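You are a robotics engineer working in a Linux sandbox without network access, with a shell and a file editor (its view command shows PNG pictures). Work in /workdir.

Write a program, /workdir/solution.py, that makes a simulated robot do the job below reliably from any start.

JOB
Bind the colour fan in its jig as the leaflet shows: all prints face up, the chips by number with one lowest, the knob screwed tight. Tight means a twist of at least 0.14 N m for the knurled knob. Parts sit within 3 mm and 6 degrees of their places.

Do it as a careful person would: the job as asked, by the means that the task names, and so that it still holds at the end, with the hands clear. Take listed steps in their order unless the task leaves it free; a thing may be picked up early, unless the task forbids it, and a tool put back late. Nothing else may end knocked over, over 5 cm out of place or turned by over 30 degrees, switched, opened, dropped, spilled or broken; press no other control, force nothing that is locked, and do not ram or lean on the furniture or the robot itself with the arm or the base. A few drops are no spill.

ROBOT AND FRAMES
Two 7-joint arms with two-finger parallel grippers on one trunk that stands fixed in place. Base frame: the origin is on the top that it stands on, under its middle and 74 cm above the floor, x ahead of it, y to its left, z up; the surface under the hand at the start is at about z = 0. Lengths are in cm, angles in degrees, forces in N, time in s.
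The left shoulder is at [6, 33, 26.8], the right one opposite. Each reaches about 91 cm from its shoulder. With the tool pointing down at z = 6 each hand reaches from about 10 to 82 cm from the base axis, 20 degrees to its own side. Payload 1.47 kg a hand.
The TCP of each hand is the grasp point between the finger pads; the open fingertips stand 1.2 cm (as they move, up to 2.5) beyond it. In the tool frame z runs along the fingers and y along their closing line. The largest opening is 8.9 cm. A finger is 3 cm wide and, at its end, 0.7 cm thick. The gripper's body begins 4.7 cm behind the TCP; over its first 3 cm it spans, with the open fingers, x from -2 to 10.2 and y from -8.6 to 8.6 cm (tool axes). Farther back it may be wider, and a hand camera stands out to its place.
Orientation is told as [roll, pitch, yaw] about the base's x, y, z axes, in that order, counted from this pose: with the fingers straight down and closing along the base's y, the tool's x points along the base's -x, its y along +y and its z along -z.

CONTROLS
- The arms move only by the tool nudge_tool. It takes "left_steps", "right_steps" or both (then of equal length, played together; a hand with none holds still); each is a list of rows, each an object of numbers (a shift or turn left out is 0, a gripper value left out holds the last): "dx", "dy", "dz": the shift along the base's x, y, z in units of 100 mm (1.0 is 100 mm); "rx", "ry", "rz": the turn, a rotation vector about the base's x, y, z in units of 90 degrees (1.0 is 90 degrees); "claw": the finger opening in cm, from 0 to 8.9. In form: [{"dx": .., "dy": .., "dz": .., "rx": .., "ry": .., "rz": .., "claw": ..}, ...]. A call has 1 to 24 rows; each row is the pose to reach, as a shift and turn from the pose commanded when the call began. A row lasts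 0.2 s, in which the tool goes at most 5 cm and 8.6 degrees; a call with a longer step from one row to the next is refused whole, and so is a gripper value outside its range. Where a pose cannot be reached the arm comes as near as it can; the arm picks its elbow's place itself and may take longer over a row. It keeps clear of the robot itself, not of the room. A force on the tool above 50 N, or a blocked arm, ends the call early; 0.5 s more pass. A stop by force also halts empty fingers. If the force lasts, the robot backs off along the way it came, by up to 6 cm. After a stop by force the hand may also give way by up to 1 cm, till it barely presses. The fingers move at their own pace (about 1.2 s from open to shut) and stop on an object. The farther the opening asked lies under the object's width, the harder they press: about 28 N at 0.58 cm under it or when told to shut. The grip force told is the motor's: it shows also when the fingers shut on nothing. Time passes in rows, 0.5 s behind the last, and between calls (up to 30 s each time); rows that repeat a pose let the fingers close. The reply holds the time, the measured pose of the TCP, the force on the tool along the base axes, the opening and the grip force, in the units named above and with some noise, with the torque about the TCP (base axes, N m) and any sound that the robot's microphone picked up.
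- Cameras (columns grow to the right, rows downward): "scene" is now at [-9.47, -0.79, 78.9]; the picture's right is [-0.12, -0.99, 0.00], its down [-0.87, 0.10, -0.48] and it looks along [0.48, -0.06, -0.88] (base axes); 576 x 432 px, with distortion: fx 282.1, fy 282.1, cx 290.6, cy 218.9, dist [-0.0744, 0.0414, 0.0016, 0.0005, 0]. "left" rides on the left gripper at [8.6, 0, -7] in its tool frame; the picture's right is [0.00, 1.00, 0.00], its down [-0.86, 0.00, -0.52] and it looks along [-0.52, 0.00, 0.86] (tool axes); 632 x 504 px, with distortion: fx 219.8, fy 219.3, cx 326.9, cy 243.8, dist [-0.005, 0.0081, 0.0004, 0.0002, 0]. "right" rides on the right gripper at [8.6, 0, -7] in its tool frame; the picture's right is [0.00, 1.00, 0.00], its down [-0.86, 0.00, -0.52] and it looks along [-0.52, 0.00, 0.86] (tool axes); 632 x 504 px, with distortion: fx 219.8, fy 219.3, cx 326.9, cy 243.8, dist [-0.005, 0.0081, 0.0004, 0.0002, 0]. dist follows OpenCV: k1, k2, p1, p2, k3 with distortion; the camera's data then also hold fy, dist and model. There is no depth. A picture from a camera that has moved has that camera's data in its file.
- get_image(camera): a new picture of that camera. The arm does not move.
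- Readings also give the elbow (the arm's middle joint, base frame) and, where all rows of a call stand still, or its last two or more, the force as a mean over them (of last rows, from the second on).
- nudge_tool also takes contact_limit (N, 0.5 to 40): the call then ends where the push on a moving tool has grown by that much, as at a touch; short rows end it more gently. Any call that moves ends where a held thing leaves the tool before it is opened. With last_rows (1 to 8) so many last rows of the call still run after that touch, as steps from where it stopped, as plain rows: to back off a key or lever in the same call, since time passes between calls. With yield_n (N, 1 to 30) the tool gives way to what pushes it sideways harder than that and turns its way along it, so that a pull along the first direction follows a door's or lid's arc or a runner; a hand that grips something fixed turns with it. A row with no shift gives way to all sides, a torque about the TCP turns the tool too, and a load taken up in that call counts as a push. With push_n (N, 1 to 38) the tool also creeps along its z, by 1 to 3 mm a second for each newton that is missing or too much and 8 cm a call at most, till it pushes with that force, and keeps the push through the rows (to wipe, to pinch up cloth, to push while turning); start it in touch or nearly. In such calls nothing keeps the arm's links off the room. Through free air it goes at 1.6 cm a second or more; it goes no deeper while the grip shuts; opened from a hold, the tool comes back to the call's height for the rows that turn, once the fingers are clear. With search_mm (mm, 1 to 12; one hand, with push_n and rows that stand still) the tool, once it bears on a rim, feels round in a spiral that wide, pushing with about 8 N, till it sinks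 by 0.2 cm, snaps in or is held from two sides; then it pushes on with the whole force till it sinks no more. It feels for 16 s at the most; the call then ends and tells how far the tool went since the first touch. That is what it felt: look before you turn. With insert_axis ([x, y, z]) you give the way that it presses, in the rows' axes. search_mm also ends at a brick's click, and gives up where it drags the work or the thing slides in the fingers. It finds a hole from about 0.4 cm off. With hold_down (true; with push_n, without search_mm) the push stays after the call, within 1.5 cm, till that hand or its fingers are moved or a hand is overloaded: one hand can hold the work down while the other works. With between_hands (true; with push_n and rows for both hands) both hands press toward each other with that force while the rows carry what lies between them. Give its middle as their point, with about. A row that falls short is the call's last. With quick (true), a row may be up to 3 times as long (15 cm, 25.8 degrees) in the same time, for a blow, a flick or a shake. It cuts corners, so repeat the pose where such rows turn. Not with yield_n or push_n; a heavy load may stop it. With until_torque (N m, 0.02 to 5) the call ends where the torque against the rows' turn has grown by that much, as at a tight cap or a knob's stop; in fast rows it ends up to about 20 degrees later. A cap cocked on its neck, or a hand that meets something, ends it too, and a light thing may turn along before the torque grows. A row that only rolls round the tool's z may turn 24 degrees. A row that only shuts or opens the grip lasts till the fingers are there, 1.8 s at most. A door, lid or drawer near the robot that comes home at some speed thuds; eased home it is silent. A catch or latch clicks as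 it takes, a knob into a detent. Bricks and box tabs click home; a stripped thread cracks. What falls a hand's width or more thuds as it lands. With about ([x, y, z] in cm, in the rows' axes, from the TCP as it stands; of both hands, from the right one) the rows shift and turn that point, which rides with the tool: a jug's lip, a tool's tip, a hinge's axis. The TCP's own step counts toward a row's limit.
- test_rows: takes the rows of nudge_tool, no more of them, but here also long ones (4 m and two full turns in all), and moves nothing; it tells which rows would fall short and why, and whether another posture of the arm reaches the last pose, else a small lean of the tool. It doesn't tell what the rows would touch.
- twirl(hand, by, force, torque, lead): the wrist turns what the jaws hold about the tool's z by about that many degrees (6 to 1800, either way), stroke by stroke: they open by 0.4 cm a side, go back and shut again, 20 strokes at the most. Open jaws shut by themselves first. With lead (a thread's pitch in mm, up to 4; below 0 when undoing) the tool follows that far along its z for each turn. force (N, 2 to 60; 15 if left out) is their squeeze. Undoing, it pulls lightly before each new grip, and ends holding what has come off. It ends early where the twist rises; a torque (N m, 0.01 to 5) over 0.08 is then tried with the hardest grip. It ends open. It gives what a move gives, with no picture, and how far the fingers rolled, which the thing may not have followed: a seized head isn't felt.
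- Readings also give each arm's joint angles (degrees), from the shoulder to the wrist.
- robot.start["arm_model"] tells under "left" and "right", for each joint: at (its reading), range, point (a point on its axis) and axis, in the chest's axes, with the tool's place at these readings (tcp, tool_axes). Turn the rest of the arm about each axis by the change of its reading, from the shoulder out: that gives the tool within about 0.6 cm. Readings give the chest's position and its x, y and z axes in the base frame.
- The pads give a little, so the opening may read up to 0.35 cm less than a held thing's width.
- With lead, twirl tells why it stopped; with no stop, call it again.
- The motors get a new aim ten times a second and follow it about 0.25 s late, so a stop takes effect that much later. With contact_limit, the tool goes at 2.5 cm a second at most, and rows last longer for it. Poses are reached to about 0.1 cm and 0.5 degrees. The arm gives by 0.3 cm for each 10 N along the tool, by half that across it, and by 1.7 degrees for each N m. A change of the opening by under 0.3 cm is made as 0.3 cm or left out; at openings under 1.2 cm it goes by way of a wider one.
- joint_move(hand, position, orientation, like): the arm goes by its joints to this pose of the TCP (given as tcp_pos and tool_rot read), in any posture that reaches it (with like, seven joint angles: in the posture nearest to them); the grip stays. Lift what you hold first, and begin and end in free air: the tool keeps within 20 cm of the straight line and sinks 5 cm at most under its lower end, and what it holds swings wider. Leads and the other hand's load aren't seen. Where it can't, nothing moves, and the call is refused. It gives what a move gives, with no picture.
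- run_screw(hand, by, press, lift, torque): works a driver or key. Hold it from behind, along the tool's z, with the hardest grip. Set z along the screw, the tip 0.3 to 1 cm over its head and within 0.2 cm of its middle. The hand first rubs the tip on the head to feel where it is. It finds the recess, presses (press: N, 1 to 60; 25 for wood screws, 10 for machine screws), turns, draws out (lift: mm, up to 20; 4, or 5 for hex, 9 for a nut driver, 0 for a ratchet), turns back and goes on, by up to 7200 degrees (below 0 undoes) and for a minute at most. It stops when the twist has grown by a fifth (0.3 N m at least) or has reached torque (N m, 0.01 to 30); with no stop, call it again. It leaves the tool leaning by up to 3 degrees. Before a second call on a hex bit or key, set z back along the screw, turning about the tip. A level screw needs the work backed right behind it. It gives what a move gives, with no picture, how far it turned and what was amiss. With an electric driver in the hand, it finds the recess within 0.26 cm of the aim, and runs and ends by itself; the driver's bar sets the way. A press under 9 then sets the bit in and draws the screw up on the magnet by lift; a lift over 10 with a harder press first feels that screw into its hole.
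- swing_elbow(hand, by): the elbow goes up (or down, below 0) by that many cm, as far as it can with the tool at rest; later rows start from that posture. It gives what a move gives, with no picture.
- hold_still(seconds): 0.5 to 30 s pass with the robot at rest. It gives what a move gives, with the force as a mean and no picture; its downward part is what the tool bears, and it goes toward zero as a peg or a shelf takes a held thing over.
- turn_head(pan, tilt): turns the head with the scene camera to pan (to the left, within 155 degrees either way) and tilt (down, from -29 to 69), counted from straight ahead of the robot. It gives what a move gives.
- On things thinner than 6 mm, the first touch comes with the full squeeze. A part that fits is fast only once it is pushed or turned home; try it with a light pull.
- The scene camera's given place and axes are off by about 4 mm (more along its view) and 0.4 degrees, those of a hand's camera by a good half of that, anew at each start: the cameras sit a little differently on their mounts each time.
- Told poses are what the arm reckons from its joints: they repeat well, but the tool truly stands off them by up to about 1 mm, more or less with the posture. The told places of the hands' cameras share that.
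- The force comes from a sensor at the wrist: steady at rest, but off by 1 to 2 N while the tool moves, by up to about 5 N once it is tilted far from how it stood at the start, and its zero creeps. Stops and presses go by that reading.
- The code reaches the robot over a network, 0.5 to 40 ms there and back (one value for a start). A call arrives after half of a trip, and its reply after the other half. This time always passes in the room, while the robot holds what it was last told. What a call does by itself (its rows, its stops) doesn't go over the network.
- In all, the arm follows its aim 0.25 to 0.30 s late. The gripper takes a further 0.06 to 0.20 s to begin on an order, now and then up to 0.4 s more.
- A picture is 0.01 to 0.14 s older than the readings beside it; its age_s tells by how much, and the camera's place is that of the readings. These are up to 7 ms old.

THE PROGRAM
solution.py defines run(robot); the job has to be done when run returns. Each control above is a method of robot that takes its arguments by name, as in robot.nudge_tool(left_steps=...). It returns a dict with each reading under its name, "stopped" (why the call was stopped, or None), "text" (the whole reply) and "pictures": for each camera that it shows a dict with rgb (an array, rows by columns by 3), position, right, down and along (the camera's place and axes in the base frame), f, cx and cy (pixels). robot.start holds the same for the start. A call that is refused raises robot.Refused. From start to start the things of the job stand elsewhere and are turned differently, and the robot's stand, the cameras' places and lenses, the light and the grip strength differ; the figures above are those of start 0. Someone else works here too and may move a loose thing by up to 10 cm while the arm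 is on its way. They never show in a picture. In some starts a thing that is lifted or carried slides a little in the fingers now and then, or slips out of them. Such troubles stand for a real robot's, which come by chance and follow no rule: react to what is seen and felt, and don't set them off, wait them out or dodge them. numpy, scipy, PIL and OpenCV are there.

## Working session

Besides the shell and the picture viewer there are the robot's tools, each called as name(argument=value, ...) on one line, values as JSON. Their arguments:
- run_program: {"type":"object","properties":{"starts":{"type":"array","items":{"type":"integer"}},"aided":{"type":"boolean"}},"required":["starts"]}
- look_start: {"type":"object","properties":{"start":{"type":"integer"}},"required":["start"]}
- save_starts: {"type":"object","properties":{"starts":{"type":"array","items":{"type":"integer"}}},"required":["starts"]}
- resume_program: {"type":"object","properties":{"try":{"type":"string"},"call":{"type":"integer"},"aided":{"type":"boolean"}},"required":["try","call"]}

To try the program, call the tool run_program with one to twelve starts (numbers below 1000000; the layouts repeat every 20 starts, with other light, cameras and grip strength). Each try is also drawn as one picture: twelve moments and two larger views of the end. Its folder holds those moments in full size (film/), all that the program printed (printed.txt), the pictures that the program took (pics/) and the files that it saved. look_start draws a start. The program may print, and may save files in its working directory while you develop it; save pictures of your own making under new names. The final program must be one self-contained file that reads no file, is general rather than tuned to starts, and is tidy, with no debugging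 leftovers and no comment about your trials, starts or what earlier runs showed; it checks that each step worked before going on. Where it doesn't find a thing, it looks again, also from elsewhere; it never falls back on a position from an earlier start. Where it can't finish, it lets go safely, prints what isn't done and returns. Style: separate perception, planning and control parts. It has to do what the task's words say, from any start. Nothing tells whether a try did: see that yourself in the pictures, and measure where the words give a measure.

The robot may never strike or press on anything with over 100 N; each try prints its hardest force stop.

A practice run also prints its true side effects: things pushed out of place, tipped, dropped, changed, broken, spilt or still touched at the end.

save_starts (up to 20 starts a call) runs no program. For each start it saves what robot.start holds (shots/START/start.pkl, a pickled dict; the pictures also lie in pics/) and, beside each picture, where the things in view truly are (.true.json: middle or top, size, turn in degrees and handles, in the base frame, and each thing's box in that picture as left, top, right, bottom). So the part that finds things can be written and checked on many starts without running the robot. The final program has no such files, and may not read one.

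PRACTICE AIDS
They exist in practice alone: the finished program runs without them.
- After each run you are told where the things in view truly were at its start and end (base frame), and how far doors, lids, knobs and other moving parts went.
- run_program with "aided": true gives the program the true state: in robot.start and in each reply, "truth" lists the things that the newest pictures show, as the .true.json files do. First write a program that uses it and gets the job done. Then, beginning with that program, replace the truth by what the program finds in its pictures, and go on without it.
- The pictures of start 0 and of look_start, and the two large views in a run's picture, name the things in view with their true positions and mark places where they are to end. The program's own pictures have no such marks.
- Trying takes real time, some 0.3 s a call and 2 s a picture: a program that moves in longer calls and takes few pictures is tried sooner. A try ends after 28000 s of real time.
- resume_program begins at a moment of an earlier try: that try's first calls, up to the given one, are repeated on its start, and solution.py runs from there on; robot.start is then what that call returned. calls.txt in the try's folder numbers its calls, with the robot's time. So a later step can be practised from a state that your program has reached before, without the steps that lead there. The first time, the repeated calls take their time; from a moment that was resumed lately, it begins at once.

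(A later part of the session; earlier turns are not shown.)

```bash
cd /workdir; cat src/35_knob.py src/50_arm.py src/55_plan.py
```

```text
class Knob:
    """Pose: in the middle of the knob, z toward its closed top. It is told by its silhouette."""

    name, base = "knob", KNOB_HEIGHT / 2
    rests, sure, likely = (RACK_TOP, TABLE_TOP), 0.65, 0.45
    look_height = 7.5
    hull = np.vstack([ring(radius, z, 28) for radius, z in
                      ((1.12, -KNOB_HEIGHT / 2), (1.21, -0.5), (1.21, 0.46), (1.13, 0.6), (0.9, KNOB_HEIGHT / 2))])
    bearings = ring(1.0, count=32)[:, :2]

    def silhouette(self, view, pose):
        """The bearings in which the blob near a pose shows its own edge, and how far it reaches in them."""
        centre = view.project(pose[:3, 3])
        size = KNOB_WIDTH * view.focal[0] / np.linalg.norm(pose[:3, 3] - view.eye)
        near = [blob for blob in view.brass if np.linalg.norm(blob.mean(0) - centre) < size]
        blob = max(near, key=len, default=np.zeros((1, 2)))
        tips = blob[(blob @ self.bearings.T).argmax(0)]
        own = view.shows(tips + 2.5 * self.bearings) & bool(near)
        return self.bearings[own], np.sum(tips * self.bearings, -1)[own] + 0.2

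    def fit(self, views, pose, spread):
        """Refines a pose by a shift (base axes) and a tilt; the quality is low if the shapes differ."""
        silhouettes = [self.silhouette(view, pose) for view in views]
        if min(len(bearings) for bearings, _ in silhouettes) < 8:
            return pose, 0.0
        # A shift or a swelling of a whole silhouette tells less than its shape does.
        common = [np.c_[bearings, np.ones(len(bearings))] for bearings, _ in silhouettes]
        weights = [np.eye(len(modes)) - 0.8 * modes @ np.linalg.pinv(modes) for modes in common]

        def moved(values):
            return shifted(pose, values[:3]) @ frame(axes=spin(*values[3:]))

        def misses(values):
            points = apply(moved(values), self.hull)
            return np.concatenate([weight @ ((view.project(points) @ bearings.T).max(0) - reach)
                                   for view, (bearings, reach), weight in zip(views, silhouettes, weights)])
        spread = np.array(spread, float)
        values = least_squares(lambda v: np.r_[misses(v), 0.4 * v / spread], np.zeros(5), x_scale=spread,
                               loss="soft_l1", f_scale=0.7, max_nfev=15).x
        pixel = np.mean([np.linalg.norm(pose[:3, 3] - view.eye) / view.focal[0] for view in views])
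        return moved(values), ramp(np.abs(misses(values)).mean() * pixel, 0.13, 0.0)

    def hollowness(self, views, pose):
        """How clearly the hole shows in the lower face (above 0) or fails to (below 0)."""
        votes = 0.0
        for view in views:
            face = self.fit([view], pose, (0.3, 0.3, 0.3, 1, 1))[0] @ frame((0, 0, -KNOB_HEIGHT / 2))
            facing = -view.facing(face)
            hole, rim = (np.log(view.colours(apply(face, np.vstack([ring(radius) for radius in radii])))[:, 1] + 3)
                         for radii in ((0.12, 0.25, 0.38), (0.75,)))
            if facing > 0.3 and len(hole) > 30 and len(rim) > 10:
                darkness = np.percentile(rim, 20) - np.percentile(hole, 10) + 0.6 * hole.std()
                votes += facing * np.clip((darkness - 0.21) / 0.1, -1, 1)
        return votes

    def orient(self, views, pose):
        """The pose with the axis that the silhouettes tell, and the top at the end without a hole."""
        axes = [spin(z=bearing) @ spin(y=slope) for slope, step in ((5, 360), (45, 90), (85, 60))
                for bearing in range(0, 180 if slope > 80 else 360, step)]
        fits = [self.fit(views, frame(pose[:3, 3], axis), (0.5, 0.5, 0.5, 40, 40)) for axis in axes]
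        best, quality = best_of(fits)
        ends = best, best @ frame(axes=spin(x=180))
        return max(ends, key=lambda end: self.hollowness(views, end) + 0.2 * end[:3, 2] @ pose[:3, 2]), quality

    def find(self, view, rest):
        found = []
        for blob in view.brass:
            centre = view.on_plane(blob.mean(0), rest + KNOB_HEIGHT / 2)
            radius = np.linalg.norm(view.project(apply(frame(centre), self.hull)) - blob.mean(0), axis=-1).max()
            if 0.3 < cv2.contourArea(blob.astype(np.float32)) / (np.pi * radius ** 2) < 1.3:
                found.append(self.orient([view], frame(centre)))
        return found

    def survey(self, views, pose):
        """The pose by pictures from several sides."""
        fits = [self.orient(views, pose)]
        if fits[0][1] < self.sure:
            fits += [self.orient(views, guess) for guess, _ in self.find(views[-1], RACK_TOP)]
        return best_of(fits)

    def bedded(self, views, pose, rests):
        """A pose set on the surface close beneath it, and made level if it nearly is."""
        if tilt(pose) < 10:
            pose = frame(pose[:3, 3])
        underside = lowest(pose, self.hull)
        return shifted(pose, UP * (snapped(underside, rests, 0.4) - underside))

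    def refit(self, views, pose):
        doubt = 0.1 if tilt(pose) < 1 else 6
        return self.fit(views, pose, (0.3, 0.3, 0.01, doubt, doubt))

    def in_hand(self, view, pose):
        return self.fit([view], pose, (0.2, 0.2, 0.02, 0.5, 0.5))

    def seated(self, views, pose):
        return self.fit(views, pose, (0.05, 0.05, 0.3, 0.5, 0.5))


# =============================================================================
# Planning: postures, paths and grasps
# =============================================================================

class Arm:
    """The kinematics of one arm."""

    def __init__(self, model, chest):
        self.rest = np.array(model["at"], float)
        self.limits = np.array(model["range"], float)
        self.points = apply(chest, model["point"])
        self.axes = unit(np.array(model["axis"]) @ chest[:3, :3].T)
        u, _, vt = np.linalg.svd(np.array(model["tool_axes"]).T)
        self.tool = chest @ frame(model["tcp"], u @ vt)
        self.shoulder = self.points[0]

    def chain(self, angles):
        """The tool's pose, and a point and the direction of each joint's axis."""
        moved, points, axes = np.eye(4), [], []
        for point, axis, change in zip(self.points, self.axes, angles - self.rest):
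            points.append(apply(moved, point))
            axes.append(moved[:3, :3] @ axis)
            turn = spin(*(axis * change))
            moved = moved @ frame(point - turn @ point, turn)
        return moved @ self.tool, np.array(points), np.array(axes)

    def approach(self, angles, pose, rounds, free=slice(None)):
        """The least change of the free joints that brings the tool to a pose, and the miss."""
        angles = np.array(angles, float)
        for _ in range(rounds):
            tool, points, axes = self.chain(angles)
            miss = np.r_[pose[:3, 3] - tool[:3, 3], 20 * np.radians(turn_between(tool, pose))]
            slopes = np.r_[np.cross(axes, tool[:3, 3] - points).T, 20 * axes.T][:, free]
            step = np.degrees(slopes.T @ np.linalg.solve(slopes @ slopes.T + 0.05 * np.eye(6), miss))
            angles[free] += step * min(1.0, 25 / max(np.abs(step).max(), 1e-6))
        return angles, distance(self.chain(angles)[0], pose)

    def twist(self, pose):
        """How far the camera's side of the tool is turned from straight out."""
        return wrapped(heading(pose) - bearing(pose[:3, 3] - self.shoulder))

    def posture(self, pose, swivel=0.0):
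        """Joint angles for a pose with the elbow up, or None."""
        sense = self.axes[0, 2]
        seed = [sense * bearing(pose[:3, 3] - self.shoulder), -10, swivel, 130, 0, 55, -sense * self.twist(pose)]
        angles, miss = self.approach(seed, pose, 9, [0, 1, 3, 4, 5, 6])
        angles[6] = wrapped(angles[6])
        return angles if miss < 0.2 else None

    def follow(self, angles, poses):
        """The postures that the arm takes along a path of poses, or None."""
        postures = []
        for pose in poses:
            angles, miss = self.approach(angles, pose, 2)
            if miss > 0.5:
                return None
            postures.append(angles)
        return postures

    def slack(self, angles):
        """The degrees left to the nearest joint limit."""
        return float(min((angles - self.limits[:, 0]).min(), (self.limits[:, 1] - angles).min()))

    def left_extent(self, angles):
        """How far to the left the arm's housings reach."""
        _, points, axes = self.chain(angles)
        caps = [points[k, 1] + max(0, 14.3 * axes[k, 1]) + 4.4 * np.sqrt(1 - axes[k, 1] ** 2) for k in (1, 3)]
        return max(*caps, points[6, 1] + 6)


def path_through(start, waypoints, stride, swing):
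    """Poses along straight legs, at most `stride` cm and `swing` degrees apart."""
    poses = []
    for goal in waypoints:
        count = max(distance(start, goal) / stride, np.linalg.norm(turn_between(start, goal)) / swing)
        count = max(int(np.ceil(count - 1e-6)), 1)
        poses += [between(start, goal, (k + 1) / count) for k in range(count)]
        start = goal
    return poses


def lattice(*spans, step=1.0):
    return box(*(np.linspace(low, high, int(np.ceil(abs(high - low) / step)) + 1) for low, high in spans))


class Room:
    """What stands in the way of the grippers, and the ways that keep clear of it."""

    def __init__(self, jig):
        self.jig = jig
        self.stack_top = BED_TOP
        self.post_top = BED_TOP

    def add(self, step):
        """Notes that a part is in its place."""
        self.post_top = POST_TOP
        if isinstance(step, StripStep):
            self.stack_top = step.seat + step.part.base

    def blocks(self):
        """Boxes as (frame, lowest corner, highest corner), with their margins."""
        leaflet = self.jig @ frame((LEAFLET_X, 0, 0), spin(y=30))
        return [(self.jig, (3.35, -2.9, 0), (5.1, 2.9, GUIDE_TOP + 0.3)),
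                (self.jig, (-7.5, -5.5, -1), (7.5, 5.5, PLATE_TOP - 0.35)),
                (self.jig, (-5.8, -1.8, 0), (5.3, 1.8, self.stack_top - 0.15)),
                (self.jig, (POCKET_X - 0.6, -0.6, 0), (POCKET_X + 0.6, 0.6, self.post_top)),
                (leaflet, (-1.5, -21.5, -2), (12, 25, 32))]

    def is_clear(self, tool, opening):
        half, tip = opening / 2, fingertip_depth(opening)
        finger = np.vstack([lattice((-1.5, 1.5), (half, half + 0.7), (tip - 3.7, tip)),
                            lattice((-1.5, 1.5), (half + 0.2, half + 2.6), (tip - 5.4, tip - 3.3))])
        body = apply(tool, np.vstack([lattice((-2, 3.75), (-half - 4.2, half + 4.2), (-7.7, -4.7)),
                                      lattice((3.75, 10.5), (-2.5, 2.5), (-10.5, -4.7)),
                                      lattice((-4, 4), (-5, 5), (-26, -8), step=2.0)]))
        points = np.vstack([body, apply(tool, finger), apply(tool, finger * (1, -1, 1))])
        return body[:, 2].min() > RAIL_TOP + 0.8 and np.hypot(*body.T[:2]).min() > TRUNK_RADIUS and not any(
            ((local > low) & (local < high)).all(-1).any()
            for pose, low, high in self.blocks() for local in [apply(inverse(pose), points)])

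    def way(self, arm, start, goal, load, opening):
        """Up, across and down: round the leaflet, and turning the way that does not wind up the wrist.

        `load` lists the corners of what is carried, in the tool frame.
        """
        height = CARRY_HEIGHT + max(pose[2, 3] - lowest(pose, load) for pose in (start, goal))
        first, last = aloft(start, height), aloft(goal, height)
        middle = between(first, last, 0.5)
        if abs(wrapped(arm.twist(middle) - (arm.twist(first) + arm.twist(last)) / 2)) > 90:
            middle = frame(middle[:3, 3], spin(z=180) @ middle[:3, :3])
        for bow in (0, 4, 8, 12):
            way = [first, shifted(middle, -bow * self.jig[:3, 0]), last, goal]
            if all(self.is_clear(pose, opening) for pose in path_through(first, way[1:3], 4.0, 15.0)):
                break
        return way

    def allows(self, arm, angles, waypoints, opening):
        """Whether the arm can go from a posture straight through the waypoints."""
        poses = path_through(arm.chain(angles)[0], waypoints, 4.0, 15.0)
        postures = arm.follow(angles, poses)
        return (postures is not None
                and all(arm.slack(q) > JOINT_SLACK and arm.left_extent(q) < LEFT_LIMIT for q in postures)
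                and all(self.is_clear(pose, opening) for pose in poses))

    def posture_for(self, arm, waypoints, opening):
        """A posture at travel height from which the arm can go through the waypoints, or None."""
        if all(self.is_clear(pose, opening) for pose in waypoints):
            for swivel in (30, 15, 45) if arm.shoulder[1] > 0 else (0, -25):
                angles = arm.posture(aloft(waypoints[0]), swivel)
                if angles is not None and self.allows(arm, angles, waypoints, opening):
                    return angles
        return None

    def swing_is_clear(self, arm, start, end, opening):
        return all(self.is_clear(arm.chain(angles)[0], opening) for angles in np.linspace(start, end, 16)[1:-1])

    def rests(self, part, pose):
        """The heights of what may be under a part."""
        x, y, _ = apply(inverse(self.jig), pose[:3, 3])
        return (PLATE_TOP, POCKET_FLOOR, self.stack_top) if abs(x) < 7.5 and abs(y) < 5.5 else part.rests

    def spots(self):
        """Places on the table between the jig and the leaflet, where a part may be put down."""
        return apply(self.jig, [(12.5, 0, 0), (12.5, -3, 0), (12.5, 3, 0)])

    def escapes(self, pose):
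        """Shifts that may drag a part free: along the jig if it lies beside it, else down its slope."""
        x, y, _ = apply(inverse(self.jig), pose[:3, 3])
        ahead, outward = self.jig[:3, 0], self.jig[:3, 1] * np.sign(y)
        shifts = [6 * ahead] * bool(x < 10) + [-6 * ahead] * bool(x > -5) + [-3 * outward, 2.5 * outward]
        downhill = pose[:3, 2] * np.sign(pose[2, 2]) * (1, 1, 0)
        if np.linalg.norm(downhill) > 0.15:
            shifts.insert(2 if abs(x) < 9 and abs(y) < 9 else 0, 3 * unit(downhill))
        return shifts


def aloft(pose, height=TRAVEL_HEIGHT):
    return raised(pose, max(pose[2, 3], height))


def pinch(point, yaw=0.0, lean=0.0):
    """The tool's pose with the fingertips' middle over a point and their lowest corner level with it."""
    axes = tool_axes(yaw, lean)
    return frame(point + UP * PAD_WIDTH / 2 * abs(np.sin(np.radians(lean))) - PAD_TIP * axes[:, 2], axes)


def fingertip_height(tool):
    return lowest(tool, box((-PAD_WIDTH / 2, PAD_WIDTH / 2), (0,), (PAD_TIP,)))


def yaws_near(yaw, step):
    return [yaw + turn for turn in sorted(range(step - 180, 181, step), key=abs)]


def rolled(choices, by):
    """The choices with the first few moved to the end, so that each attempt begins with another."""
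    choices = list(choices)
    by %= max(len(choices), 1)
    return choices[by:] + choices[:by]


class Step:
    """How one part is taken and where it goes.

    `seat` is the height of the part's underside in the jig and `entry` that of the first thing it has
    to pass on its way down. `probes` are the shifts with which it is offered, one after the other.
    `drops_home` tells whether it is well placed even if it has fallen there.
    """

    x, entry, drops_home = POCKET_X, POST_TOP, True
    probes = 0.2 * np.array([(0, 0), (0, 0), (1, 0), (-1, 0), (0, 1), (0, -1)])

    def __init__(self, part, width, seat):
        self.part, self.width, self.seat = part, width, seat
        self.opening = width + 1.5

    def place(self, jig, underside):
        return jig @ level(self.x, 0, underside + self.part.base)

    def is_home(self, jig, pose):
        miss = inverse(self.place(jig, self.seat)) @ pose
        return np.linalg.norm(miss[:2, 3]) < 0.35 and abs(miss[2, 3]) < 0.3 and tilt(miss) < 5

    def grasps(self, pose, attempt):
        """Pairs of the part's pose and the tool's pose in it, fit to put it in its place; the best first."""
        for yaw in rolled((0, 90, -45, 45, -90, 180, 135, -135), attempt) if tilt(pose) < 12 else ():
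            yield level(*pose[:3, 3], yaw), pinch((0, 0, self.reach - self.part.base))

    def turns(self, pose):
        """Ways to make the part lie better: the tool's pose to take it, the tool's lean to let it go,
        and how far it will then fall toward the camera's side."""
        return ()

    def transfers(self, pose, spots):
        """Pairs of tool poses, to take the part by one of its turns and to let it go at one of the spots."""
        for spot, yaw, (take, lean, fall) in product(spots, (90, -90, 60, -60, 120, -120, 0, 180), self.turns(pose)):
            leave = frame(axes=tool_axes(yaw, lean))
            part = leave @ inverse(take) @ pose
            lift = -min(lowest(part, self.part.hull), fingertip_height(leave))
            yield take, shifted(leave, np.r_[spot[:2] - part[:2, 3], lift] - spin(z=yaw) @ (fall, 0, 0))

    def presses(self, pose):
        """Poses of the shut fingers that bear on the part, as low as they may come when they drag it."""
        corners = apply(pose, self.part.hull)
        for yaw in yaws_near(0, 90):
            yield pinch(np.r_[corners.mean(0)[:2], corners[:, 2].min() + 0.3], yaw)


class StripStep(Step):
    x = STRIP_X

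    def __init__(self, strip, seat):
        super().__init__(strip, STRIP_WIDTH, seat)

    def is_home(self, jig, pose):
        return super().is_home(jig, pose) and abs(wrapped(heading(pose) - heading(jig))) < 5

    def grips(self, face, stations, leans):
        """Grips across a strip, in the frame of its upper face, that keep the lower finger off the ground.

        Only on the rails do the fingers reach below it: elsewhere another strip may lie there.
        """
        slope = abs(face[2, 1])
        ground = min(lowest(face, self.part.hull), RAIL_TOP + COVER_THICKNESS)
        on_rails = tilt(face) < 0.1 and abs(ground - RAIL_TOP) < 0.01
        for along, turn, lean in product(stations, (0, 180), leans):
            edge = lowest(face, box((along,), (-1.8, 1.8), (-self.part.base,)))
            if slope < 0.7 and edge - 1.45 * slope > ground - 0.25:
                dip = 0.18 + 0.012 * abs(lean) if on_rails else 0.03
                yield pinch((along, 0, -self.part.base - dip), turn, lean), lean

    def grasps(self, pose, attempt):
        if pose[2, 2] > 0:
            for grip, _ in self.grips(pose, rolled((0.5, -0.7, 1.7), attempt), (0, 12, 20, 28, -15)):
                yield pose, grip

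    def turns(self, pose):
        """A strip is moved to a free spot. If it is face down, it is stood on its end past upright."""
        if pose[2, 2] > 0:
            for grip, lean in self.grips(pose, (0, 2, -2, 3.5, -3.5), (0, -20, 20)):
                yield pose @ grip, lean, 0.0
            return
        face = self.part.overturned(pose)
        for along in (3.6, -3.6):
            for grip, _ in self.grips(face, (along,), (-55,)):
                if grip[0, 2] * along < 0:
                    yield face @ grip, 55, 3.6
        for grip, lean in self.grips(face, (0, 2, -2, 3.5, -3.5), (0, -20, 20)):
            yield face @ grip, lean, 0.0

    def presses(self, pose):
        """On the middle of its face, or on its upper edge if it stands steeply."""
        across = unit(np.cross(UP, pose[:3, 0]))
        upper_edge = STRIP_WIDTH / 2 * np.sign(pose[2, 1]) * pose[:3, 1] @ across
        middle = np.r_[pose[:2, 3], lowest(pose, self.part.hull) + self.part.base]
        for aside, turn in product(sorted(np.arange(-1.2, 1.3, 0.2), key=abs), (90, -90, 0, 180)):
            if abs(pose[2, 1]) < 0.7 or (turn % 180 and abs(aside - upper_edge) < 1.25):
                yield pinch(middle + aside * across, heading(pose) + turn)


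class PostStep(Step):
    entry, drops_home = BED_TOP, False
    probes = 0.1 * np.array([(0, 0), (0, 0), (1, 0), (-1, 0), (0, 1), (0, -1), (1, 1), (-1, -1), (1, -1), (-1, 1),
                             (2, 0), (-2, 0)])

    def __init__(self):
        super().__init__(Post(), POST_WIDTH, POCKET_FLOOR)
        self.opening = 3.0

    def grasps(self, pose, attempt):
        yaws = rolled(yaws_near(wrapped(heading(pose), 90), 90), attempt) if tilt(pose) < 10 else ()
        for lean, yaw in product((0, 15), yaws):
            yield level(*pose[:3, 3], yaw), pinch((0, 0, 2.5), 0, lean)

    def turns(self, pose):
        """A fallen post is taken with the hand leaning toward its tip, and stood on its head."""
        slope = tilt(pose)
        lean = max(-0.62 * slope, -58)
        for along in (3.2, 2.6, 4.0):
            take = pinch(apply(pose, (0, 0, along)) - 0.5 * UP, bearing(-pose[:3, 2]), lean)
            yield take, min(lean + slope, 34), 0.0


class WasherStep(Step):
    reach = -0.1

    def __init__(self, seat):
        super().__init__(Washer(), WASHER_WIDTH, seat)


class KnobStep(Step):
    reach, drops_home = 0.25, False

    def __init__(self, seat):
        super().__init__(Knob(), KNOB_WIDTH, seat)

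    def turns(self, pose):
        """The hand takes the knob leaning one way and lets it go leaning the other; it then tips onto
        the nearest face. One that lies upside down comes to lie on its side first."""
        slope = tilt(pose)
        lean, aside = (22, -0.2) if slope > 135 else (12, 0.95)
        for yaw in yaws_near(0, 30) if slope > 168 else [bearing(pose[:3, 2])]:
            tips = np.r_[pose[:2, 3], lowest(pose, self.part.hull) + 0.15] + spin(z=yaw) @ (aside, 0, 0)
            yield pinch(tips, yaw, lean), max(lean - slope, -58), 0.0


def assembly_steps():
    steps, height = [PostStep()], BED_TOP
    for strip in Strip.in_order():
        steps.append(StripStep(strip, height))
        height += strip.base
    return steps + [WasherStep(height), KnobStep(height + WASHER_THICKNESS)]
```

```bash
cd /workdir; cat src/70_hand.py src/80_job.py
```

```text
# =============================================================================
# Control: one hand
# =============================================================================

class Mishap(Exception):
    """Something went wrong that another attempt may set right."""


class Miss(Mishap):
    """The fingers did not get hold of a part."""


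class Unfinished(Exception):
    """The job cannot be finished."""


class Hand:
    """An arm with its gripper and camera. `readings` is shared and always the newest.

    `held` is the pose of the held part in the tool frame, `jig` the jig's pose as this arm finds it.
    """

    def __init__(self, robot, side, readings):
        self.robot, self.side, self.readings = robot, side, readings
        chest = frame(readings["chest position"], np.array(readings["chest axes"]).T)
        self.arm = Arm(readings["arm_model"][side], chest)
        self.camera = inverse(self.pose) @ View(readings["pictures"][side]).told
        self.mount = np.eye(4)
        self.jig = self.held = self.held_width = self.taken_at = None

    def read(self, name):
        return np.array(self.readings[f"{self.side}_{name}"], float)

    @property
    def pose(self):
        turn = Rotation.from_euler("xyz", self.read("tool_rot"), degrees=True).as_matrix()
        return frame(self.read("tcp_pos"), turn @ TOOL_DOWN)

    @property
    def opening(self):
        return float(self.read("finger_gap"))

    @property
    def angles(self):
        return self.read("joint angles")

    def call(self, control, **arguments):
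        try:
            reply = getattr(self.robot, control)(**arguments)
        except self.robot.Refused as refusal:
            raise Mishap(f"the {self.side} arm refused a move ({refusal})") from refusal
        self.readings.update(reply)
        return reply

    def look(self):
        view = View(self.robot.get_image(camera=self.side)["pictures"][self.side], self.mount)
        return view.ride_on(view.told @ inverse(self.camera), self.opening)

    def move(self, *waypoints, stride=3.5, **options):
        """Goes straight through the waypoints; returns why it was stopped, or None."""
        poses = path_through(self.pose, waypoints, stride, 8.0)
        poses.append(poses[-1])
        for first in range(0, len(poses), 24):
            start = self.pose
            rows = [dict(zip(("dx", "dy", "dz", "rx", "ry", "rz"),
                             np.r_[(pose[:3, 3] - start[:3, 3]) / 10, turn_between(start, pose) / 90].tolist()))
                    for pose in poses[first:first + 24]]
            stopped = self.call("nudge_tool", **{f"{self.side}_steps": rows}, **options)["stopped"]
            if self.held is not None and not self.holds():
                raise Mishap("it slipped out of the fingers")
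            if stopped:
                return stopped
        return None

    def is_at(self, pose, within):
        return distance(self.pose, pose) < within and np.linalg.norm(turn_between(self.pose, pose)) < 6 * within

    def go(self, *waypoints):
        """A move through free air."""
        if all(self.is_at(pose, 0.15) for pose in waypoints):
            return
        for way in (waypoints, waypoints[-1:]):
            if self.move(*way):
                raise Mishap(f"the {self.side} hand was stopped on its way")
            if self.is_at(waypoints[-1], 0.5):
                return
        raise Mishap(f"the {self.side} hand fell short of its place")

    def press(self, *waypoints, stride=0.12, force=3):
        """A slow move that ends at a touch; tells whether it did."""
        return bool(self.move(*waypoints, stride=stride, contact_limit=force))

    def swing_to(self, pose, angles):
        """Goes by the joints to a pose, in the posture given."""
        if self.is_at(pose, 0.5) and np.abs(self.angles - angles).max() < 5:
            return
        turn = Rotation.from_matrix(pose[:3, :3] @ TOOL_DOWN).as_euler("xyz", degrees=True)
        if self.call("joint_move", hand=self.side, position=pose[:3, 3].tolist(),
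                     orientation=turn.tolist(), like=angles.tolist())["stopped"]:
            raise Mishap(f"the {self.side} arm was stopped on its way")

    def set_opening(self, opening):
        if abs(opening - self.opening) > 0.15:
            self.call("nudge_tool", **{f"{self.side}_steps": [{"claw": float(opening)}, {}]})

    def grip(self, pose, width):
        """Shuts on the part at a pose, which the fingers centre between them."""
        self.set_opening(width - 0.45 if width > 1.5 else 0.0)
        self.held_width, self.taken_at = width, pose
        if not self.holds():
            self.set_opening(max(self.opening, width) + 1.2)
            raise Miss("the fingers did not get hold of it")
        self.held = inverse(self.pose) @ pose
        self.held[1, 3] = 0.0

    def holds(self):
        return abs(self.opening - self.held_width) < 0.25 and self.read("finger_force") > 3

    def release(self, opening):
        self.held = None
        self.set_opening(opening)


# =============================================================================
# Control: the job
# =============================================================================

class Job:
    """Takes the steps in order, each with a check and with further attempts."""

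    def __init__(self, robot):
        self.robot = robot
        self.readings = dict(robot.start)
        self.left, self.right = (Hand(robot, side, self.readings) for side in ("left", "right"))
        self.steps = assembly_steps()
        self.done = 0
        self.room = None
        self.busy = None
        self.overviews = {}
        self.last_seen = None

    def run(self):
        self.prepare()
        for step in self.steps[self.done:]:
            log('=========', step.part.name); checkpoint(self)  #dev
            self.install(step)
            self.room.add(step)
            self.done += 1

    def prepare(self):
        self.room = Room(self.find_jig())
        self.park(self.left)
        for hand in (self.right, self.left):
            self.calibrate(hand)

    # ---- moving about ----

    def hands_for(self, point):
        """The hands that may go to a point, the nearer first."""
        aside = point[1] - self.room.jig[1, 3]
        hands = (self.left, self.right) if aside > 4 else (self.right, self.left)
        return hands if abs(aside) < 12 else hands[:1]

    def park(self, hand):
        side = 1 if hand is self.left else -1
        pose = frame((self.room.jig[0, 3] + 3, self.room.jig[1, 3] + 31 * side, 16), tool_axes(0))
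        self.swing(hand, pose, self.room.posture_for(hand.arm, [pose], hand.opening))
        self.busy = None

    def swing(self, hand, pose, angles):
        """Takes an empty hand to a pose by way of the posture above it."""
        if angles is None:
            raise Mishap(f"the {hand.side} hand has no way to its place")
        hand.go(aloft(hand.pose))
        if not self.room.swing_is_clear(hand.arm, hand.angles, angles, hand.opening):
            back = [shifted(aloft(end), (-6, 0, 10)) for end in (hand.pose, pose)]
            hand.go(back[0])
            hand.swing_to(back[1], hand.arm.follow(angles, path_through(aloft(pose), back[1:], 4.0, 15.0))[-1])
        hand.swing_to(aloft(pose), angles)
        hand.go(pose)

    def travel(self, hand, pose, angles):
        if self.busy not in (None, hand):
            self.park(self.busy)
        self.busy = hand
        self.swing(hand, pose, angles)

    def look_from(self, point, yaws, hands=None):
        """A picture with the TCP at a point and the camera toward the first yaw that can be had."""
        for hand, yaw, lean in product(hands or self.hands_for(point), yaws, (0, 15)):
            pose = frame(point, tool_axes(yaw, lean))
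            angles = self.room.posture_for(hand.arm, [pose], hand.opening)
            if angles is not None:
                self.travel(hand, pose, angles)
                return hand.look()
        return None

    # ---- finding things ----

    def find_jig(self):
        def pictures():
            yield from (View(self.readings["pictures"][camera]) for camera in ("right", "left", "scene"))
            for hand, x, y in ((self.left, 30, 24), (self.right, 28, -8), (self.right, 22, -20), (self.left, 24, 16)):
                pose = frame((x, y, 30), tool_axes(0))
                hand.swing_to(pose, hand.arm.posture(pose, 30 if hand is self.left else 0))
                yield hand.look()
        for view in pictures():
            pose, quality = best_of(Jig().find(view))
            log('jig', pose, quality)  #dev
            if quality > 0.75:
                return pose
        raise Mishap("the jig is not to be seen")

    def calibrate(self, hand):
        """Learns from the empty jig how the hand's camera sits, and where the jig is for this arm."""
        jig, views = self.room.jig, []
        for yaw, x, height in ((0, 0, 20), (0, -1, 11), (65, -2, 12), (-65, -2, 12), (0, -4, 9.5)):
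            views.append(self.look_from(apply(jig, (x, 0, height)), yaws_near(heading(jig) + yaw, 20), [hand]))
            if len(views) == 1:
                jig, _ = Jig().fit(views, jig, doubt=0.6, tries=12)
        hand.mount, hand.jig, quality = Jig().calibrate(views, jig)
        log('CALIB', hand.side, hand.mount, hand.jig, quality)  #dev
        if quality < 0.6:
            raise Mishap(f"the {hand.side} camera does not make out the jig")
        self.room.jig = hand.jig

    def overview(self, x, y):
        """A picture from over a place (from the jig), which is kept for the search of later parts."""
        view = self.look_from(apply(self.room.jig, (x, y, 17)), yaws_near(0, 90))
        if view is not None:
            self.overviews[x, y] = view
        return view

    def guesses(self, part):
        """Poses at which a part may be, the likeliest first, each with whether it is plainly seen there."""
        if self.last_seen is not None:
            yield self.last_seen, False
        places = [(x, y * side) for x, y in ((-3, 21), (6, 27), (9, 0), (11, 14), (-7, 12), (-7, 33), (13, 36), (3, 45))
                  for side in ((-1, 1) if y else (1,))]
        at_hand = list(self.overviews.values()) if self.last_seen is None else []
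        for views in chain([at_hand], ([self.overview(*place)] for place in places)):
            doubtful = []
            for rest, view in product(part.rests, filter(None, views)):
                pose, quality = best_of(part.find(view, rest))
                log('locate', part.name, view.number, pose, quality)  #dev
                if quality > 0.7:
                    yield pose, rest == RAIL_TOP and self.last_seen is None
                elif quality > part.likely:
                    doubtful.append((pose, quality))
            if doubtful:
                yield best_of(doubtful)[0], False
        for y, x in product((0, -10, 10, -20, 20, -30, 30, -40, 40), (3, -5, 12)):
            yield self.room.jig @ level(x, y, RAIL_TOP), False

    def locate(self, part):
        """How a part lies. Only one that is plainly seen on its rails needs no closer look."""
        searched = []
        for guess, plain in self.guesses(part):
            if plain:
                return guess
            if all(distance(guess, other) > 3 for other in searched):
                searched.append(guess)
                pose, quality = self.inspect(part, guess)
                if quality > part.likely and distance(pose, raised(guess, pose[2, 3])) > 3.5:
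                    pose, quality = self.inspect(part, pose)
                if quality > part.sure:
                    return pose
        raise Unfinished(f"the {part.name} is not to be found")

    def inspect(self, part, guess):
        """The pose of a part near a guess, by pictures from several sides, and its quality."""
        point = guess[:3, 3] + UP * part.look_height
        views = list(filter(None, [self.look_from(point, yaws_near(yaw, 35)) for yaw in (70, -70, 0)]))
        if not views:
            return guess, 0.0
        pose, quality = part.survey(views, guess)
        log('inspect', part.name, guess, '->', pose, quality)  #dev
        return part.bedded(views, pose, self.room.rests(part, pose)), quality

    # ---- one step ----

    def install(self, step):
        self.last_seen, mishaps, misses = None, 0, 0
        for _ in range(ATTEMPTS):
            try:
                pose = self.last_seen = self.locate(step.part)
                if step.drops_home and step.is_home(self.room.jig, pose):
                    return
                if misses >= 3 and self.drag(step, pose, mishaps):
                    misses = 0
                elif self.put_in(step, pose, mishaps):
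                    return
                elif not self.turn(step, pose) and not self.drag(step, pose, mishaps):
                    raise Unfinished(f"no hand can take the {step.part.name} where it lies")
            except Mishap as mishap:
                print(f"{step.part.name}: {mishap}")
                log('MISHAP', step.part.name, str(mishap))  #dev
                mishaps, misses = mishaps + 1, misses + 1 if isinstance(mishap, Miss) else 0
                self.recover(step)
        raise Unfinished(f"the {step.part.name} could not be put in place")

    def recover(self, step):
        """Frees the busy hand, and notes where its part is to be looked for."""
        hand = self.busy
        if hand is None or hand.held is None:
            return
        with suppress(Mishap):
            if hand.holds():
                self.put_back(step, hand)
        pose, hand.held = hand.pose @ hand.held, None
        seat = step.place(hand.jig, step.seat)
        if distance(raised(pose, 0), raised(seat, 0)) < 1:
            self.last_seen = seat
        else:
            self.last_seen = raised(between(pose, hand.taken_at, 3 / max(distance(pose, hand.taken_at), 3)), RAIL_TOP)
        hand.set_opening(max(hand.opening, step.width + 1.2))

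    def put_back(self, step, hand):
        """Lowers what the hand holds to where it was taken."""
        above = shifted(hand.taken_at @ inverse(hand.held), UP)
        hand.move(*self.way(step, hand, above))
        hand.press(shifted(above, -1.3 * UP))

    def way(self, step, hand, goal):
        return self.room.way(hand.arm, hand.pose, goal, apply(hand.held, step.part.hull), step.opening)

    def fetch(self, step, hand, pose, take, leave):
        """Takes the part with the tool at `take`, if the arm can go on to `leave`; tells whether it can."""
        if not (self.room.is_clear(take, step.opening) and self.room.is_clear(leave, step.opening)):
            return False
        way = self.room.way(hand.arm, take, leave, apply(inverse(take) @ pose, step.part.hull), step.opening)
        angles = self.room.posture_for(hand.arm, [take, *way], step.opening)
        if angles is None:
            return False
        log('fetch', hand.side, pose, 'take', take, 'leave', leave)  #dev
        hand.set_opening(step.opening)
        self.travel(hand, shifted(take, 4.5 * UP), angles)
        fitted, quality = step.part.refit([hand.look()], pose)
        log('confirm', step.part.name, pose, '->', fitted, quality)  #dev
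        if quality < step.part.likely:
            raise Mishap("it is not where it was seen")
        correction = level(*fitted[:2, 3], 0, turn_between(pose, fitted)[2]) @ level(*-pose[:2, 3], 0)
        self.take(hand, correction @ pose, correction @ take, step.width)
        return True

    def put_in(self, step, pose, attempt):
        """Takes the part to its place, if it lies fit for that; tells whether it did."""
        for hand, (variant, grip) in product(self.hands_for(pose[:3, 3]), step.grasps(pose, attempt)):
            if self.fetch(step, hand, variant, variant @ grip, step.place(hand.jig, step.seat + 0.6) @ grip):
                if isinstance(step, KnobStep):
                    self.unscrew(step, hand)
                self.insert(step, hand)
                self.last_seen = step.place(hand.jig, step.seat)
                if isinstance(step, KnobStep):
                    self.tighten(hand)
                self.check(step, hand)
                return True
        return False

    def turn(self, step, pose):
        """Puts the part down at a free spot so that it lies better, if it can be taken; tells whether it did."""
        for (take, leave), hand in product(step.transfers(pose, self.room.spots()), self.hands_for(pose[:3, 3])):
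            if self.fetch(step, hand, pose, take, leave):
                hand.go(*self.way(step, hand, shifted(leave, UP)))
                hand.press(shifted(leave, -0.4 * UP))
                self.last_seen = raised(hand.pose @ hand.held, PLATE_TOP)
                hand.release(step.opening)
                hand.go(shifted(hand.pose, 5 * UP))
                return True
        return False

    def drag(self, step, pose, attempt):
        """Bears lightly on the part with the fingertips and draws it to where it may be taken."""
        for press, shift, hand in product(step.presses(pose), rolled(self.room.escapes(pose), attempt // 3),
                                          self.hands_for(pose[:3, 3])):
            angles = self.room.posture_for(hand.arm, [press, shifted(press, shift / 2), shifted(press, shift)], 0.0)
            if angles is not None:
                log('drag', hand.side, press, shift)  #dev
                hand.set_opening(0.0)
                self.travel(hand, shifted(press, UP * (np.ptp(apply(pose, step.part.hull)[:, 2]) + 0.5)), angles)
                hand.press(shifted(press, -0.5 * UP), stride=0.25)
                hand.move(shifted(hand.pose, shift), stride=0.28, push_n=DRAG_FORCE)
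                hand.go(shifted(hand.pose, 3 * UP))
                hand.set_opening(step.opening)
                self.last_seen = raised(shifted(pose, shift), RAIL_TOP)
                return True
        return False

    def take(self, hand, pose, tool, width):
        """Goes down around a part and grips it. The fingertips sink as they shut, so it feels that deep first."""
        sink = fingertip_depth(width) - fingertip_depth(hand.opening) + 0.02
        hand.go(shifted(tool, 1.6 * UP))
        hand.press(shifted(tool, -sink * UP), stride=0.2)
        height = hand.pose[2, 3] + sink
        if height > tool[2, 3] + 0.5:
            raise Miss("something is in the way of the fingers")
        hand.move(raised(tool, max(height, tool[2, 3])))
        hand.grip(pose, width)

    def insert(self, step, hand):
        """Carries the held part over its place and lowers it there."""
        def tool_at(underside, aside=(0, 0)):
            return step.place(hand.jig, underside) @ level(*aside, 0) @ inverse(hand.held)
        hand.go(*self.way(step, hand, tool_at(step.entry + 0.6)))
        for count, aside in enumerate(step.probes):
            view = self.gauge(step, hand)
            if isinstance(step, PostStep) and count == 0:
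                hand.jig = Jig().aim(view, hand.jig)
            if self.lower(step, hand, tool_at(step.entry + 0.35, aside), tool_at(step.seat)[2, 3]):
                return
            hand.go(shifted(hand.pose, 0.7 * UP))
            hand.go(tool_at(step.entry + 0.6))
        raise Mishap("it does not go down in its place")

    def lower(self, step, hand, start, height):
        """Lowers the tool from a pose to a height; tells whether the held part went home."""
        hand.go(start)
        eye = apply(hand.held, (POCKET_X - step.x, 0, -step.part.base))
        start = shifted(hand.pose, apply(start, eye) - apply(hand.pose, eye))
        low = raised(start, height)
        low = shifted(low, UP * max(0.0, self.room.stack_top + 0.1 - fingertip_height(low)))
        if not self.room.is_clear(low, hand.opening):
            raise Mishap("it has slid too far in the fingers")
        entered = raised(start, max(low[2, 3], start[2, 3] - 1.7))
        if not hand.press(start, entered) and entered[2, 3] > low[2, 3]:
            hand.press(low, stride=0.3)
        underside = apply(hand.pose, eye)[2]
        log('insert', 'underside', underside, 'short', hand.pose[2, 3] - low[2, 3], inverse(hand.jig @ level(POCKET_X, 0, 0)) @ hand.pose @ hand.held @ level(POCKET_X - step.x, 0, 0))  #dev
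        return hand.pose[2, 3] < low[2, 3] + 0.2 or (isinstance(step, KnobStep) and underside < POST_TOP - 0.2)

    def gauge(self, step, hand):
        """Measures how the part sits in the fingers; returns the picture."""
        view = hand.look()
        pose, quality = step.part.in_hand(view, hand.pose @ hand.held)
        log('gauge', inverse(hand.pose @ hand.held) @ pose, quality)  #dev
        if quality < step.part.likely:
            raise Mishap("it is not seen in the fingers")
        hand.held = inverse(hand.pose) @ pose
        return view

    def check(self, step, hand):
        """Lets go, and looks whether the part lies in its place."""
        hand.release(step.opening)
        hand.go(shifted(hand.pose, UP * (POST_TOP + 1.0 - fingertip_height(hand.pose))))
        seat = step.place(hand.jig, step.seat)
        pose, quality = step.part.seated([hand.look()], seat)
        log('check', inverse(seat) @ pose, quality)  #dev
        if quality < step.part.likely or not step.is_home(hand.jig, pose):
            pose, quality = self.inspect(step.part, seat)
        if quality < step.part.likely or not step.is_home(hand.jig, pose):
            raise Mishap("it does not lie in its place")

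    # ---- the knob ----

    def unscrew(self, step, hand):
        """Frees the held knob from the post, if that is where it was taken."""
        if distance(hand.taken_at, step.place(hand.jig, step.seat)) < 1.3:
            hand.call("twirl", hand=hand.side, by=-1800, lead=-THREAD_PITCH_MM, force=30)

    def tighten(self, hand):
        """Screws the knob down until two calls in a row end at the full twist."""
        hand.held, tight = None, 0
        for _ in range(8):
            reply = hand.call("twirl", hand=hand.side, by=720, torque=KNOB_TWIST, lead=THREAD_PITCH_MM, force=15)
            tight = tight + 1 if "torque" in (reply["stopped"] or "") else 0
            if tight == 2:
                return
            hand.go(frame(apply(hand.jig, (POCKET_X, 0, hand.pose[2, 3])), tool_axes(heading(hand.pose))))
        raise Mishap("it does not come tight")

    # ---- the end ----

    def finish(self):
        """Leaves both hands empty and clear of the work."""
        if self.busy is not None:
            self.recover(self.steps[min(self.done, len(self.steps) - 1)])
            self.park(self.busy)


def run(robot):
    job = Job(robot)
    try:
        job.run()
        print("The fan is bound and the knob is tight.")
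    except (Mishap, Unfinished) as trouble:
        print(f"Stopped: {trouble}. Not done: {', '.join(step.part.name for step in job.steps[job.done:])}.")
    try:
        job.finish()
    except Mishap as trouble:
        print(f"The hands could not be parked: {trouble}.")
```

```bash
cd /workdir; cat devlog.py dev.py edit.py hl.sh sl.sh st.py t20.py t36.py
```

```text
# ---- development only ----
import pickle as _pk, time as _tm
_LOG=open('log.txt','w')
def log(*a):
    print(*[P(x) if getattr(x,'shape',0)==(4,4) else np.round(x,2).tolist() if isinstance(x,(np.ndarray,float)) else x for x in a],file=_LOG,flush=True)
def P(pose):
    return '(%.2f %.2f %.2f | %s)'%(*pose[:3,3],' '.join('%.1f'%a for a in Rotation.from_matrix(pose[:3,:3]).as_euler('xyz',degrees=True)))
_N=[0,0]
_call0=Hand.call
def _call(self,control,**a):
    _N[0]+=1
    try: r=_call0(self,control,**a)
    except self.robot.Refused as e:
        log('  #%d'%_N[0],self.side,control,'REFUSED',str(e)[:300]); raise
    s=self.side
    extra=[l for l in r['text'].split('\n') if not l.startswith(('left_','right_','clock','chest','head pan','left joints','right joints','stopped in'))]
    log('  #%d'%_N[0],s[0],control[:5],{k:v for k,v in a.items() if not k.endswith('steps') and k not in('like','hand','position','orientation')} or '','t',r['clock'],*r[s+'_tcp_pos'],'|',*r[s+'_tool_rot'],'F',*r[s+'_force'],'Tz',r[s+'_wrist_torque'][2],'gap',r[s+'_finger_gap'],r[s+'_finger_force'],'q',*np.round(r[s+'_joint angles']).astype(int).tolist(),'STOP' if r['stopped'] else '',(r['stopped'] or '').replace('the force on the tool changed by as much as was asked','TOUCH').replace("; the commanded pose now lies on the row's line, as far along as the tool got",'')[:200],' '.join(extra)[:400])
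    return r
Hand.call=_call
_look0=Hand.look
def _look(self,name=''):
    _N[0]+=1; _N[1]+=1
    v=_look0(self); v.number=_N[1]
    d={k:x for k,x in v.__dict__.items() if k not in('pixels','rgb','free','findings')}; d['png']=cv2.imencode('.png',v.rgb)[1]; d['opening']=self.opening; d['side']=self.side
    _pk.dump(d,open('v%03d.pkl'%_N[1],'wb')); log('  #%d'%_N[0],'look',self.side,'v%03d'%_N[1],name)
    return v
Hand.look=_look
def resumed(robot,s):
    rd=_pk.load(open(f'/workdir/shots/{s}/start.pkl','rb')); L,R=Hand(robot,'left',rd),Hand(robot,'right',rd)
    log('start keys',list(robot.start.keys())); R.call('hold_still',seconds=0.5)
    return L,R

_run0=run
def run(robot):
    import traceback
    t=_tm.process_time()
    try: _run0(robot)
    except Exception: print(traceback.format_exc()[-900:])
    print('cpu %.0f calls %d looks %d'%(_tm.process_time()-t,_N[0],_N[1]))

import os as _os
def checkpoint(job):
    _pk.dump(dict(done=job.done,room=job.room.__dict__,busy=job.busy and job.busy.side,hands={h.side:(h.mount,h.jig,h.camera) for h in (job.left,job.right)},call=_N[0]),open('ck%02d.pkl'%job.done,'wb'))
def resume_from(folder,done,start):
    """Replaces Job's start by a saved state."""
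    def init(self,robot):
        self.robot=robot; self.readings=_pk.load(open(f'/workdir/shots/{start}/start.pkl','rb'))
        self.left,self.right=(Hand(robot,s,self.readings) for s in('left','right'))
        ck=_pk.load(open(f'/workdir/runs/{folder}/ck{done:02d}.pkl','rb'))
        self.steps=assembly_steps(); self.done=ck['done']; self.overviews={}
        self.room=Room(ck['room']['jig']); self.room.__dict__.update(ck['room'])
        for h in (self.left,self.right): h.mount,h.jig,h.camera=ck['hands'][h.side]
        self.busy=ck['busy'] and getattr(self,ck['busy'])
        self.readings.update({k:v for k,v in robot.start.items() if k!='arm_model'}); self.right.call('hold_still',seconds=0.5)
    Job.__init__=init; Job.prepare=lambda self:None
import glob,pickle,json,sys,time,os
exec(''.join(open(f).read() for f in sorted(glob.glob('/workdir/src/*.py'))))
from tools_montage import montage
from tr import truth
np.set_printoptions(precision=2,suppress=True,linewidth=160)
def _tool(d,h): return frame(d[h+'_tcp_pos'],Rotation.from_euler('xyz',d[h+'_tool_rot'],degrees=True).as_matrix()@TOOL_DOWN)
_c, _s = np.cos(np.radians(31.13)), np.sin(np.radians(31.13))
CAM0 = np.array([[0, -_c, -_s, 8.57], [1, 0, 0, 0], [0, -_s, _c, -7.06], [0, 0, 0, 1]])
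def exv(run,n,mount=None,gap=8.89):
    d=pickle.load(open(f'runs/{run}/ex_{n}.pkl','rb')); h,p=list(d['pictures'].items())[0]
    v=View(p,mount)
    if 'last' in d: return v.ride_on(_tool(d['last'],h),d['last'][h+'_finger_gap'],7)
    return v.ride_on(v.told@inverse(CAM0),gap,8)
def stv(s,h):
    d=pickle.load(open(f'shots/{s}/start.pkl','rb')); v=View(d['pictures'][h])
    return v if h=='scene' else v.ride_on(_tool(d,h),8.89,8)
def rv(run,n,mount=None):
    run=glob.glob(f'runs/{run}*')[0]
    d=pickle.load(open(f'{run}/v{n:03d}.pkl','rb')); v=View.__new__(View); v.__dict__.update(d)
    v.rgb=cv2.imdecode(d['png'],1); v.pixels=v.rgb.astype(np.float32); v.free=np.ones(v.rgb.shape[:2],np.uint8)
    v.findings={}; v.brightness=float(np.median(v.pixels[:300:4, ::4]))
    if mount is not None: v.pose=v.told@mount
    return v.ride_on(v.tool,d['opening'])
def P(pose):
    return '(%.2f %.2f %.2f | %s)'%(*pose[:3,3],' '.join('%.1f'%a for a in Rotation.from_matrix(pose[:3,:3]).as_euler('xyz',degrees=True)))
def draw(view,pix=(),sc=1,crop=None,mask=False,at=None):
    im=view.rgb[...,::-1].copy()
    if mask: im[view.free==0,2]=200
    o=np.zeros(2)
    if crop is not None:
        crop=np.array(crop)
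        c=(np.vstack(pix).mean(0) if at is None else np.array(at)).round().astype(int); o=np.maximum(c-crop,0); im=im[o[1]:o[1]+2*crop[1],o[0]:o[0]+2*crop[0]]
        if im.size==0: im=np.zeros((2*crop[1],2*crop[0],3),np.uint8)
    im=cv2.resize(im,None,fx=sc,fy=sc,interpolation=cv2.INTER_CUBIC)
    for k,Q in enumerate(pix):
        for p in Q:
            q=((p-o+0.5)*sc-0.5).round().astype(int)
            if 0<=q[0]<im.shape[1] and 0<=q[1]<im.shape[0]: cv2.circle(im,tuple(map(int,q)),1 if sc>1.5 else 0,[(0,255,0),(255,0,255),(0,255,255),(255,255,0)][k%4],-1)
    return im
def label(im,t): cv2.putText(im,str(t),(3,14),0,0.5,(0,0,0),3); cv2.putText(im,str(t),(3,14),0,0.5,(0,255,255),1); return im
def grid(view,pose,x0,x1,y0,y1,ppc,step=0.5,gamma=1):
    xs=np.arange(x1,x0,-1/ppc);ys=np.arange(y1,y0,-1/ppc)
    im=view.flatten(pose,xs,ys)[0][...,::-1]; im=(255*(im/255)**gamma).astype(np.uint8).copy()
    for x in np.arange(np.ceil(x0/step)*step,x1,step):
        r=int(round((x1-x)*ppc)); cv2.line(im,(0,r),(10,r),(0,255,0),1); cv2.putText(im,f'{x:g}',(12,r+4),0,0.35,(0,255,0),1)
    for y in np.arange(np.ceil(y0/step)*step,y1,step):
        r=int(round((y1-y)*ppc)); cv2.line(im,(r,0),(r,10),(0,255,0),1); cv2.putText(im,f'{y:g}',(r-10,22),0,0.35,(0,255,0),1)
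    return im

COL='red orange yellow green teal blue purple pink brown grey silver white'.split()
TN=['back cover']+[c+' chip' for c in COL]+['title cover']
def sub(f,a,b,n=1):
    f='src/'+f if not f.startswith(('src','dev')) else f
    s=open(f).read(); assert s.count(a)>=1,(f,a); open(f,'w').write(s.replace(a,b) if n==0 else s.replace(a,b,n))
def cut(f,a,b,new):
    f='src/'+f if not f.startswith(('src','dev')) else f
    s=open(f).read(); i=s.index(a); j=s.index(b,i+1) if b else len(s); open(f,'w').write(s[:i]+new+s[j:])
#!/bin/bash
# hl.sh run start from-pattern to-pattern [cols]
f=$(ls -d runs/$1*_start$2)/log.txt
sed -E 's/ q -?[0-9]+ -?[0-9]+ -?[0-9]+ -?[0-9]+ -?[0-9]+ -?[0-9]+ -?[0-9]+//; s/\{.contact_limit.: 3\}/CL/; s/ Tz [-0-9.]+//; s/ +/ /g; s/stopped in row//; s/\((left|right) hand\)//; s/; the commanded pose is now the measured one//' $f | awk -v p="$3" -v e="$4" 'on&&e!=""&&index($0,e){exit} index($0,p){on=1} on' | cut -c1-${5:-170}
#!/bin/bash
# sl.sh run start [from-pattern] [lines]: short log
f=$(ls -d runs/$1*_start$2)/log.txt
sed -E 's/ q -?[0-9]+ -?[0-9]+ -?[0-9]+ -?[0-9]+ -?[0-9]+ -?[0-9]+ -?[0-9]+//; s/\{.contact_limit.: 3\}/CL/; s/ +/ /g' $f | awk -v p="$3" 'index($0,p){on=1} on' | head -${4:-60} | cut -c1-${5:-190}
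import re,sys,glob,numpy as np
for f in sorted(glob.glob(f'runs/{sys.argv[1]}*/log.txt')):
    part=''; out=[]; Q={}
    for l in open(f):
        if l.startswith('====='): part=l[10:].strip()
        a=list(map(float,re.findall(r'-?\d+\.\d+',l)))
        kind='strip' if 'chip' in part or 'cover' in part else part
        if l.startswith(('gauge','check','confirm')): Q.setdefault(l.split()[0]+':'+kind,[]).append(a[-1])
        if l.startswith('gauge') and (max(abs(a[0]),abs(a[1]),abs(a[2]))>0.25 or max(map(abs,a[3:6]))>2): out.append(f'{part} {l.strip()}')
        if l.startswith('check') and (max(abs(a[0]),abs(a[1]),abs(a[2]))>0.3 or max(map(abs,a[3:6]))>2): out.append(f'{part} {l.strip()}')
        if l.startswith('insert') and 'short' in l:
            s=float(re.search(r'short (-?[\d.]+)',l).group(1))
            if s>0.2 and not (part=='knob' and s<0.95): out.append(f'{part} {l.strip()}')
        if 'STOP' in l and not re.search('TOUCH|torque asked',l) or 'REFUSED' in l or 'out of reach' in l: out.append(part+' '+re.sub(r' F .* (STOP|REFUSED)',r' \1',l.strip())[:170])
    print(f.split('/')[1],'minq',' '.join(f'{k}={min(v):.2f}' for k,v in Q.items() if min(v)<0.75))
    for o in out[:12]: print('    ',o)
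from dev import *
JY={0:-6,1:4,2:-6,3:4,4:-6,5:-1,6:-1,7:4,8:-1,9:-6,10:-1,11:4,12:-6,13:9,14:4,15:-1,16:-1,17:-1,18:9,19:-1}
JX=[31,26,26,31,31,31,26,31,26,31,26,31,26,31,26,26,26,31,26,26]
steps=assembly_steps()
for s in range(20):
    d=pickle.load(open(f'shots/{s}/start.pkl','rb')); chest=frame(d['chest position'],np.array(d['chest axes']).T)
    A={h:Arm(d['arm_model'][h],chest) for h in('left','right')}; T=truth(s); out=[]; J=level(JX[s],JY[s],0); R=Room(J); t0=time.time()
    for n,step in zip(['binding post']+TN+['nylon washer'],steps):
        if n not in T: continue
        t=T[n]; C=level(*t['centre'][:2],1.2 if 'post' in n else 2.25,t['yaw']+90); arm=A['left' if C[1,3]>JY[s] else 'right']; R.stack_top=max(min(step.seat,5.48),2)
        for k,(variant,grip) in enumerate(step.grasps(C,0)):
            tool, seated = variant @ grip, step.place(J, step.seat + 0.6) @ grip
            height = step.place(J, CARRY_HEIGHT)[2, 3] + grip[2, 3]
            q=R.posture_for(arm,[tool,*R.way(arm,tool,seated,height,step.opening)],step.opening)
            if q is not None: break
        else: k='X'
        out.append(k); R.post_top=7
    park=[R.posture_for(A[h],[frame((JX[s]+3,JY[s]+31*sd,16),tool_axes(0))],8.9) is not None for h,sd in(('left',1),('right',-1))]
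    kt=[]
    for K in (frame((JX[s]+20.4,JY[s]-31.6,1.2),spin(z=8)@spin(y=90)),frame((JX[s]+12,JY[s]-37,1.2),spin(x=90)),frame((JX[s]+20,JY[s]-25,0.675),spin(x=180)),frame((JX[s]+12.5,JY[s],1.2),spin(x=-90))):
        for k,(take,leave) in enumerate(knob_turns(K,R.spots())):
            if R.posture_for(A['right'],[take,*R.way(A["right"],take,leave,10.8,3.9)],3.9) is not None: break
        else: k='X'
        kt.append(k)
    print(s,*out,park,kt,'%.1f'%(time.time()-t0))
from dev import *
S=Strip.in_order(); c=S[9]
R=lambda p:(0,1.2,1.9,2.0)
V=[rv('019_start11',n) for n in (63,64,65)]
t=time.time(); p,q=c.survey(V,level(30.6,4,2,0),R); print(P(p),q,time.time()-t)
for g in c.sightings(V,level(30.6,4,2,0)): print(P(g),[c.contrast(v,g[None,:3,3],g[None,:3,:3]) for v in V])
```

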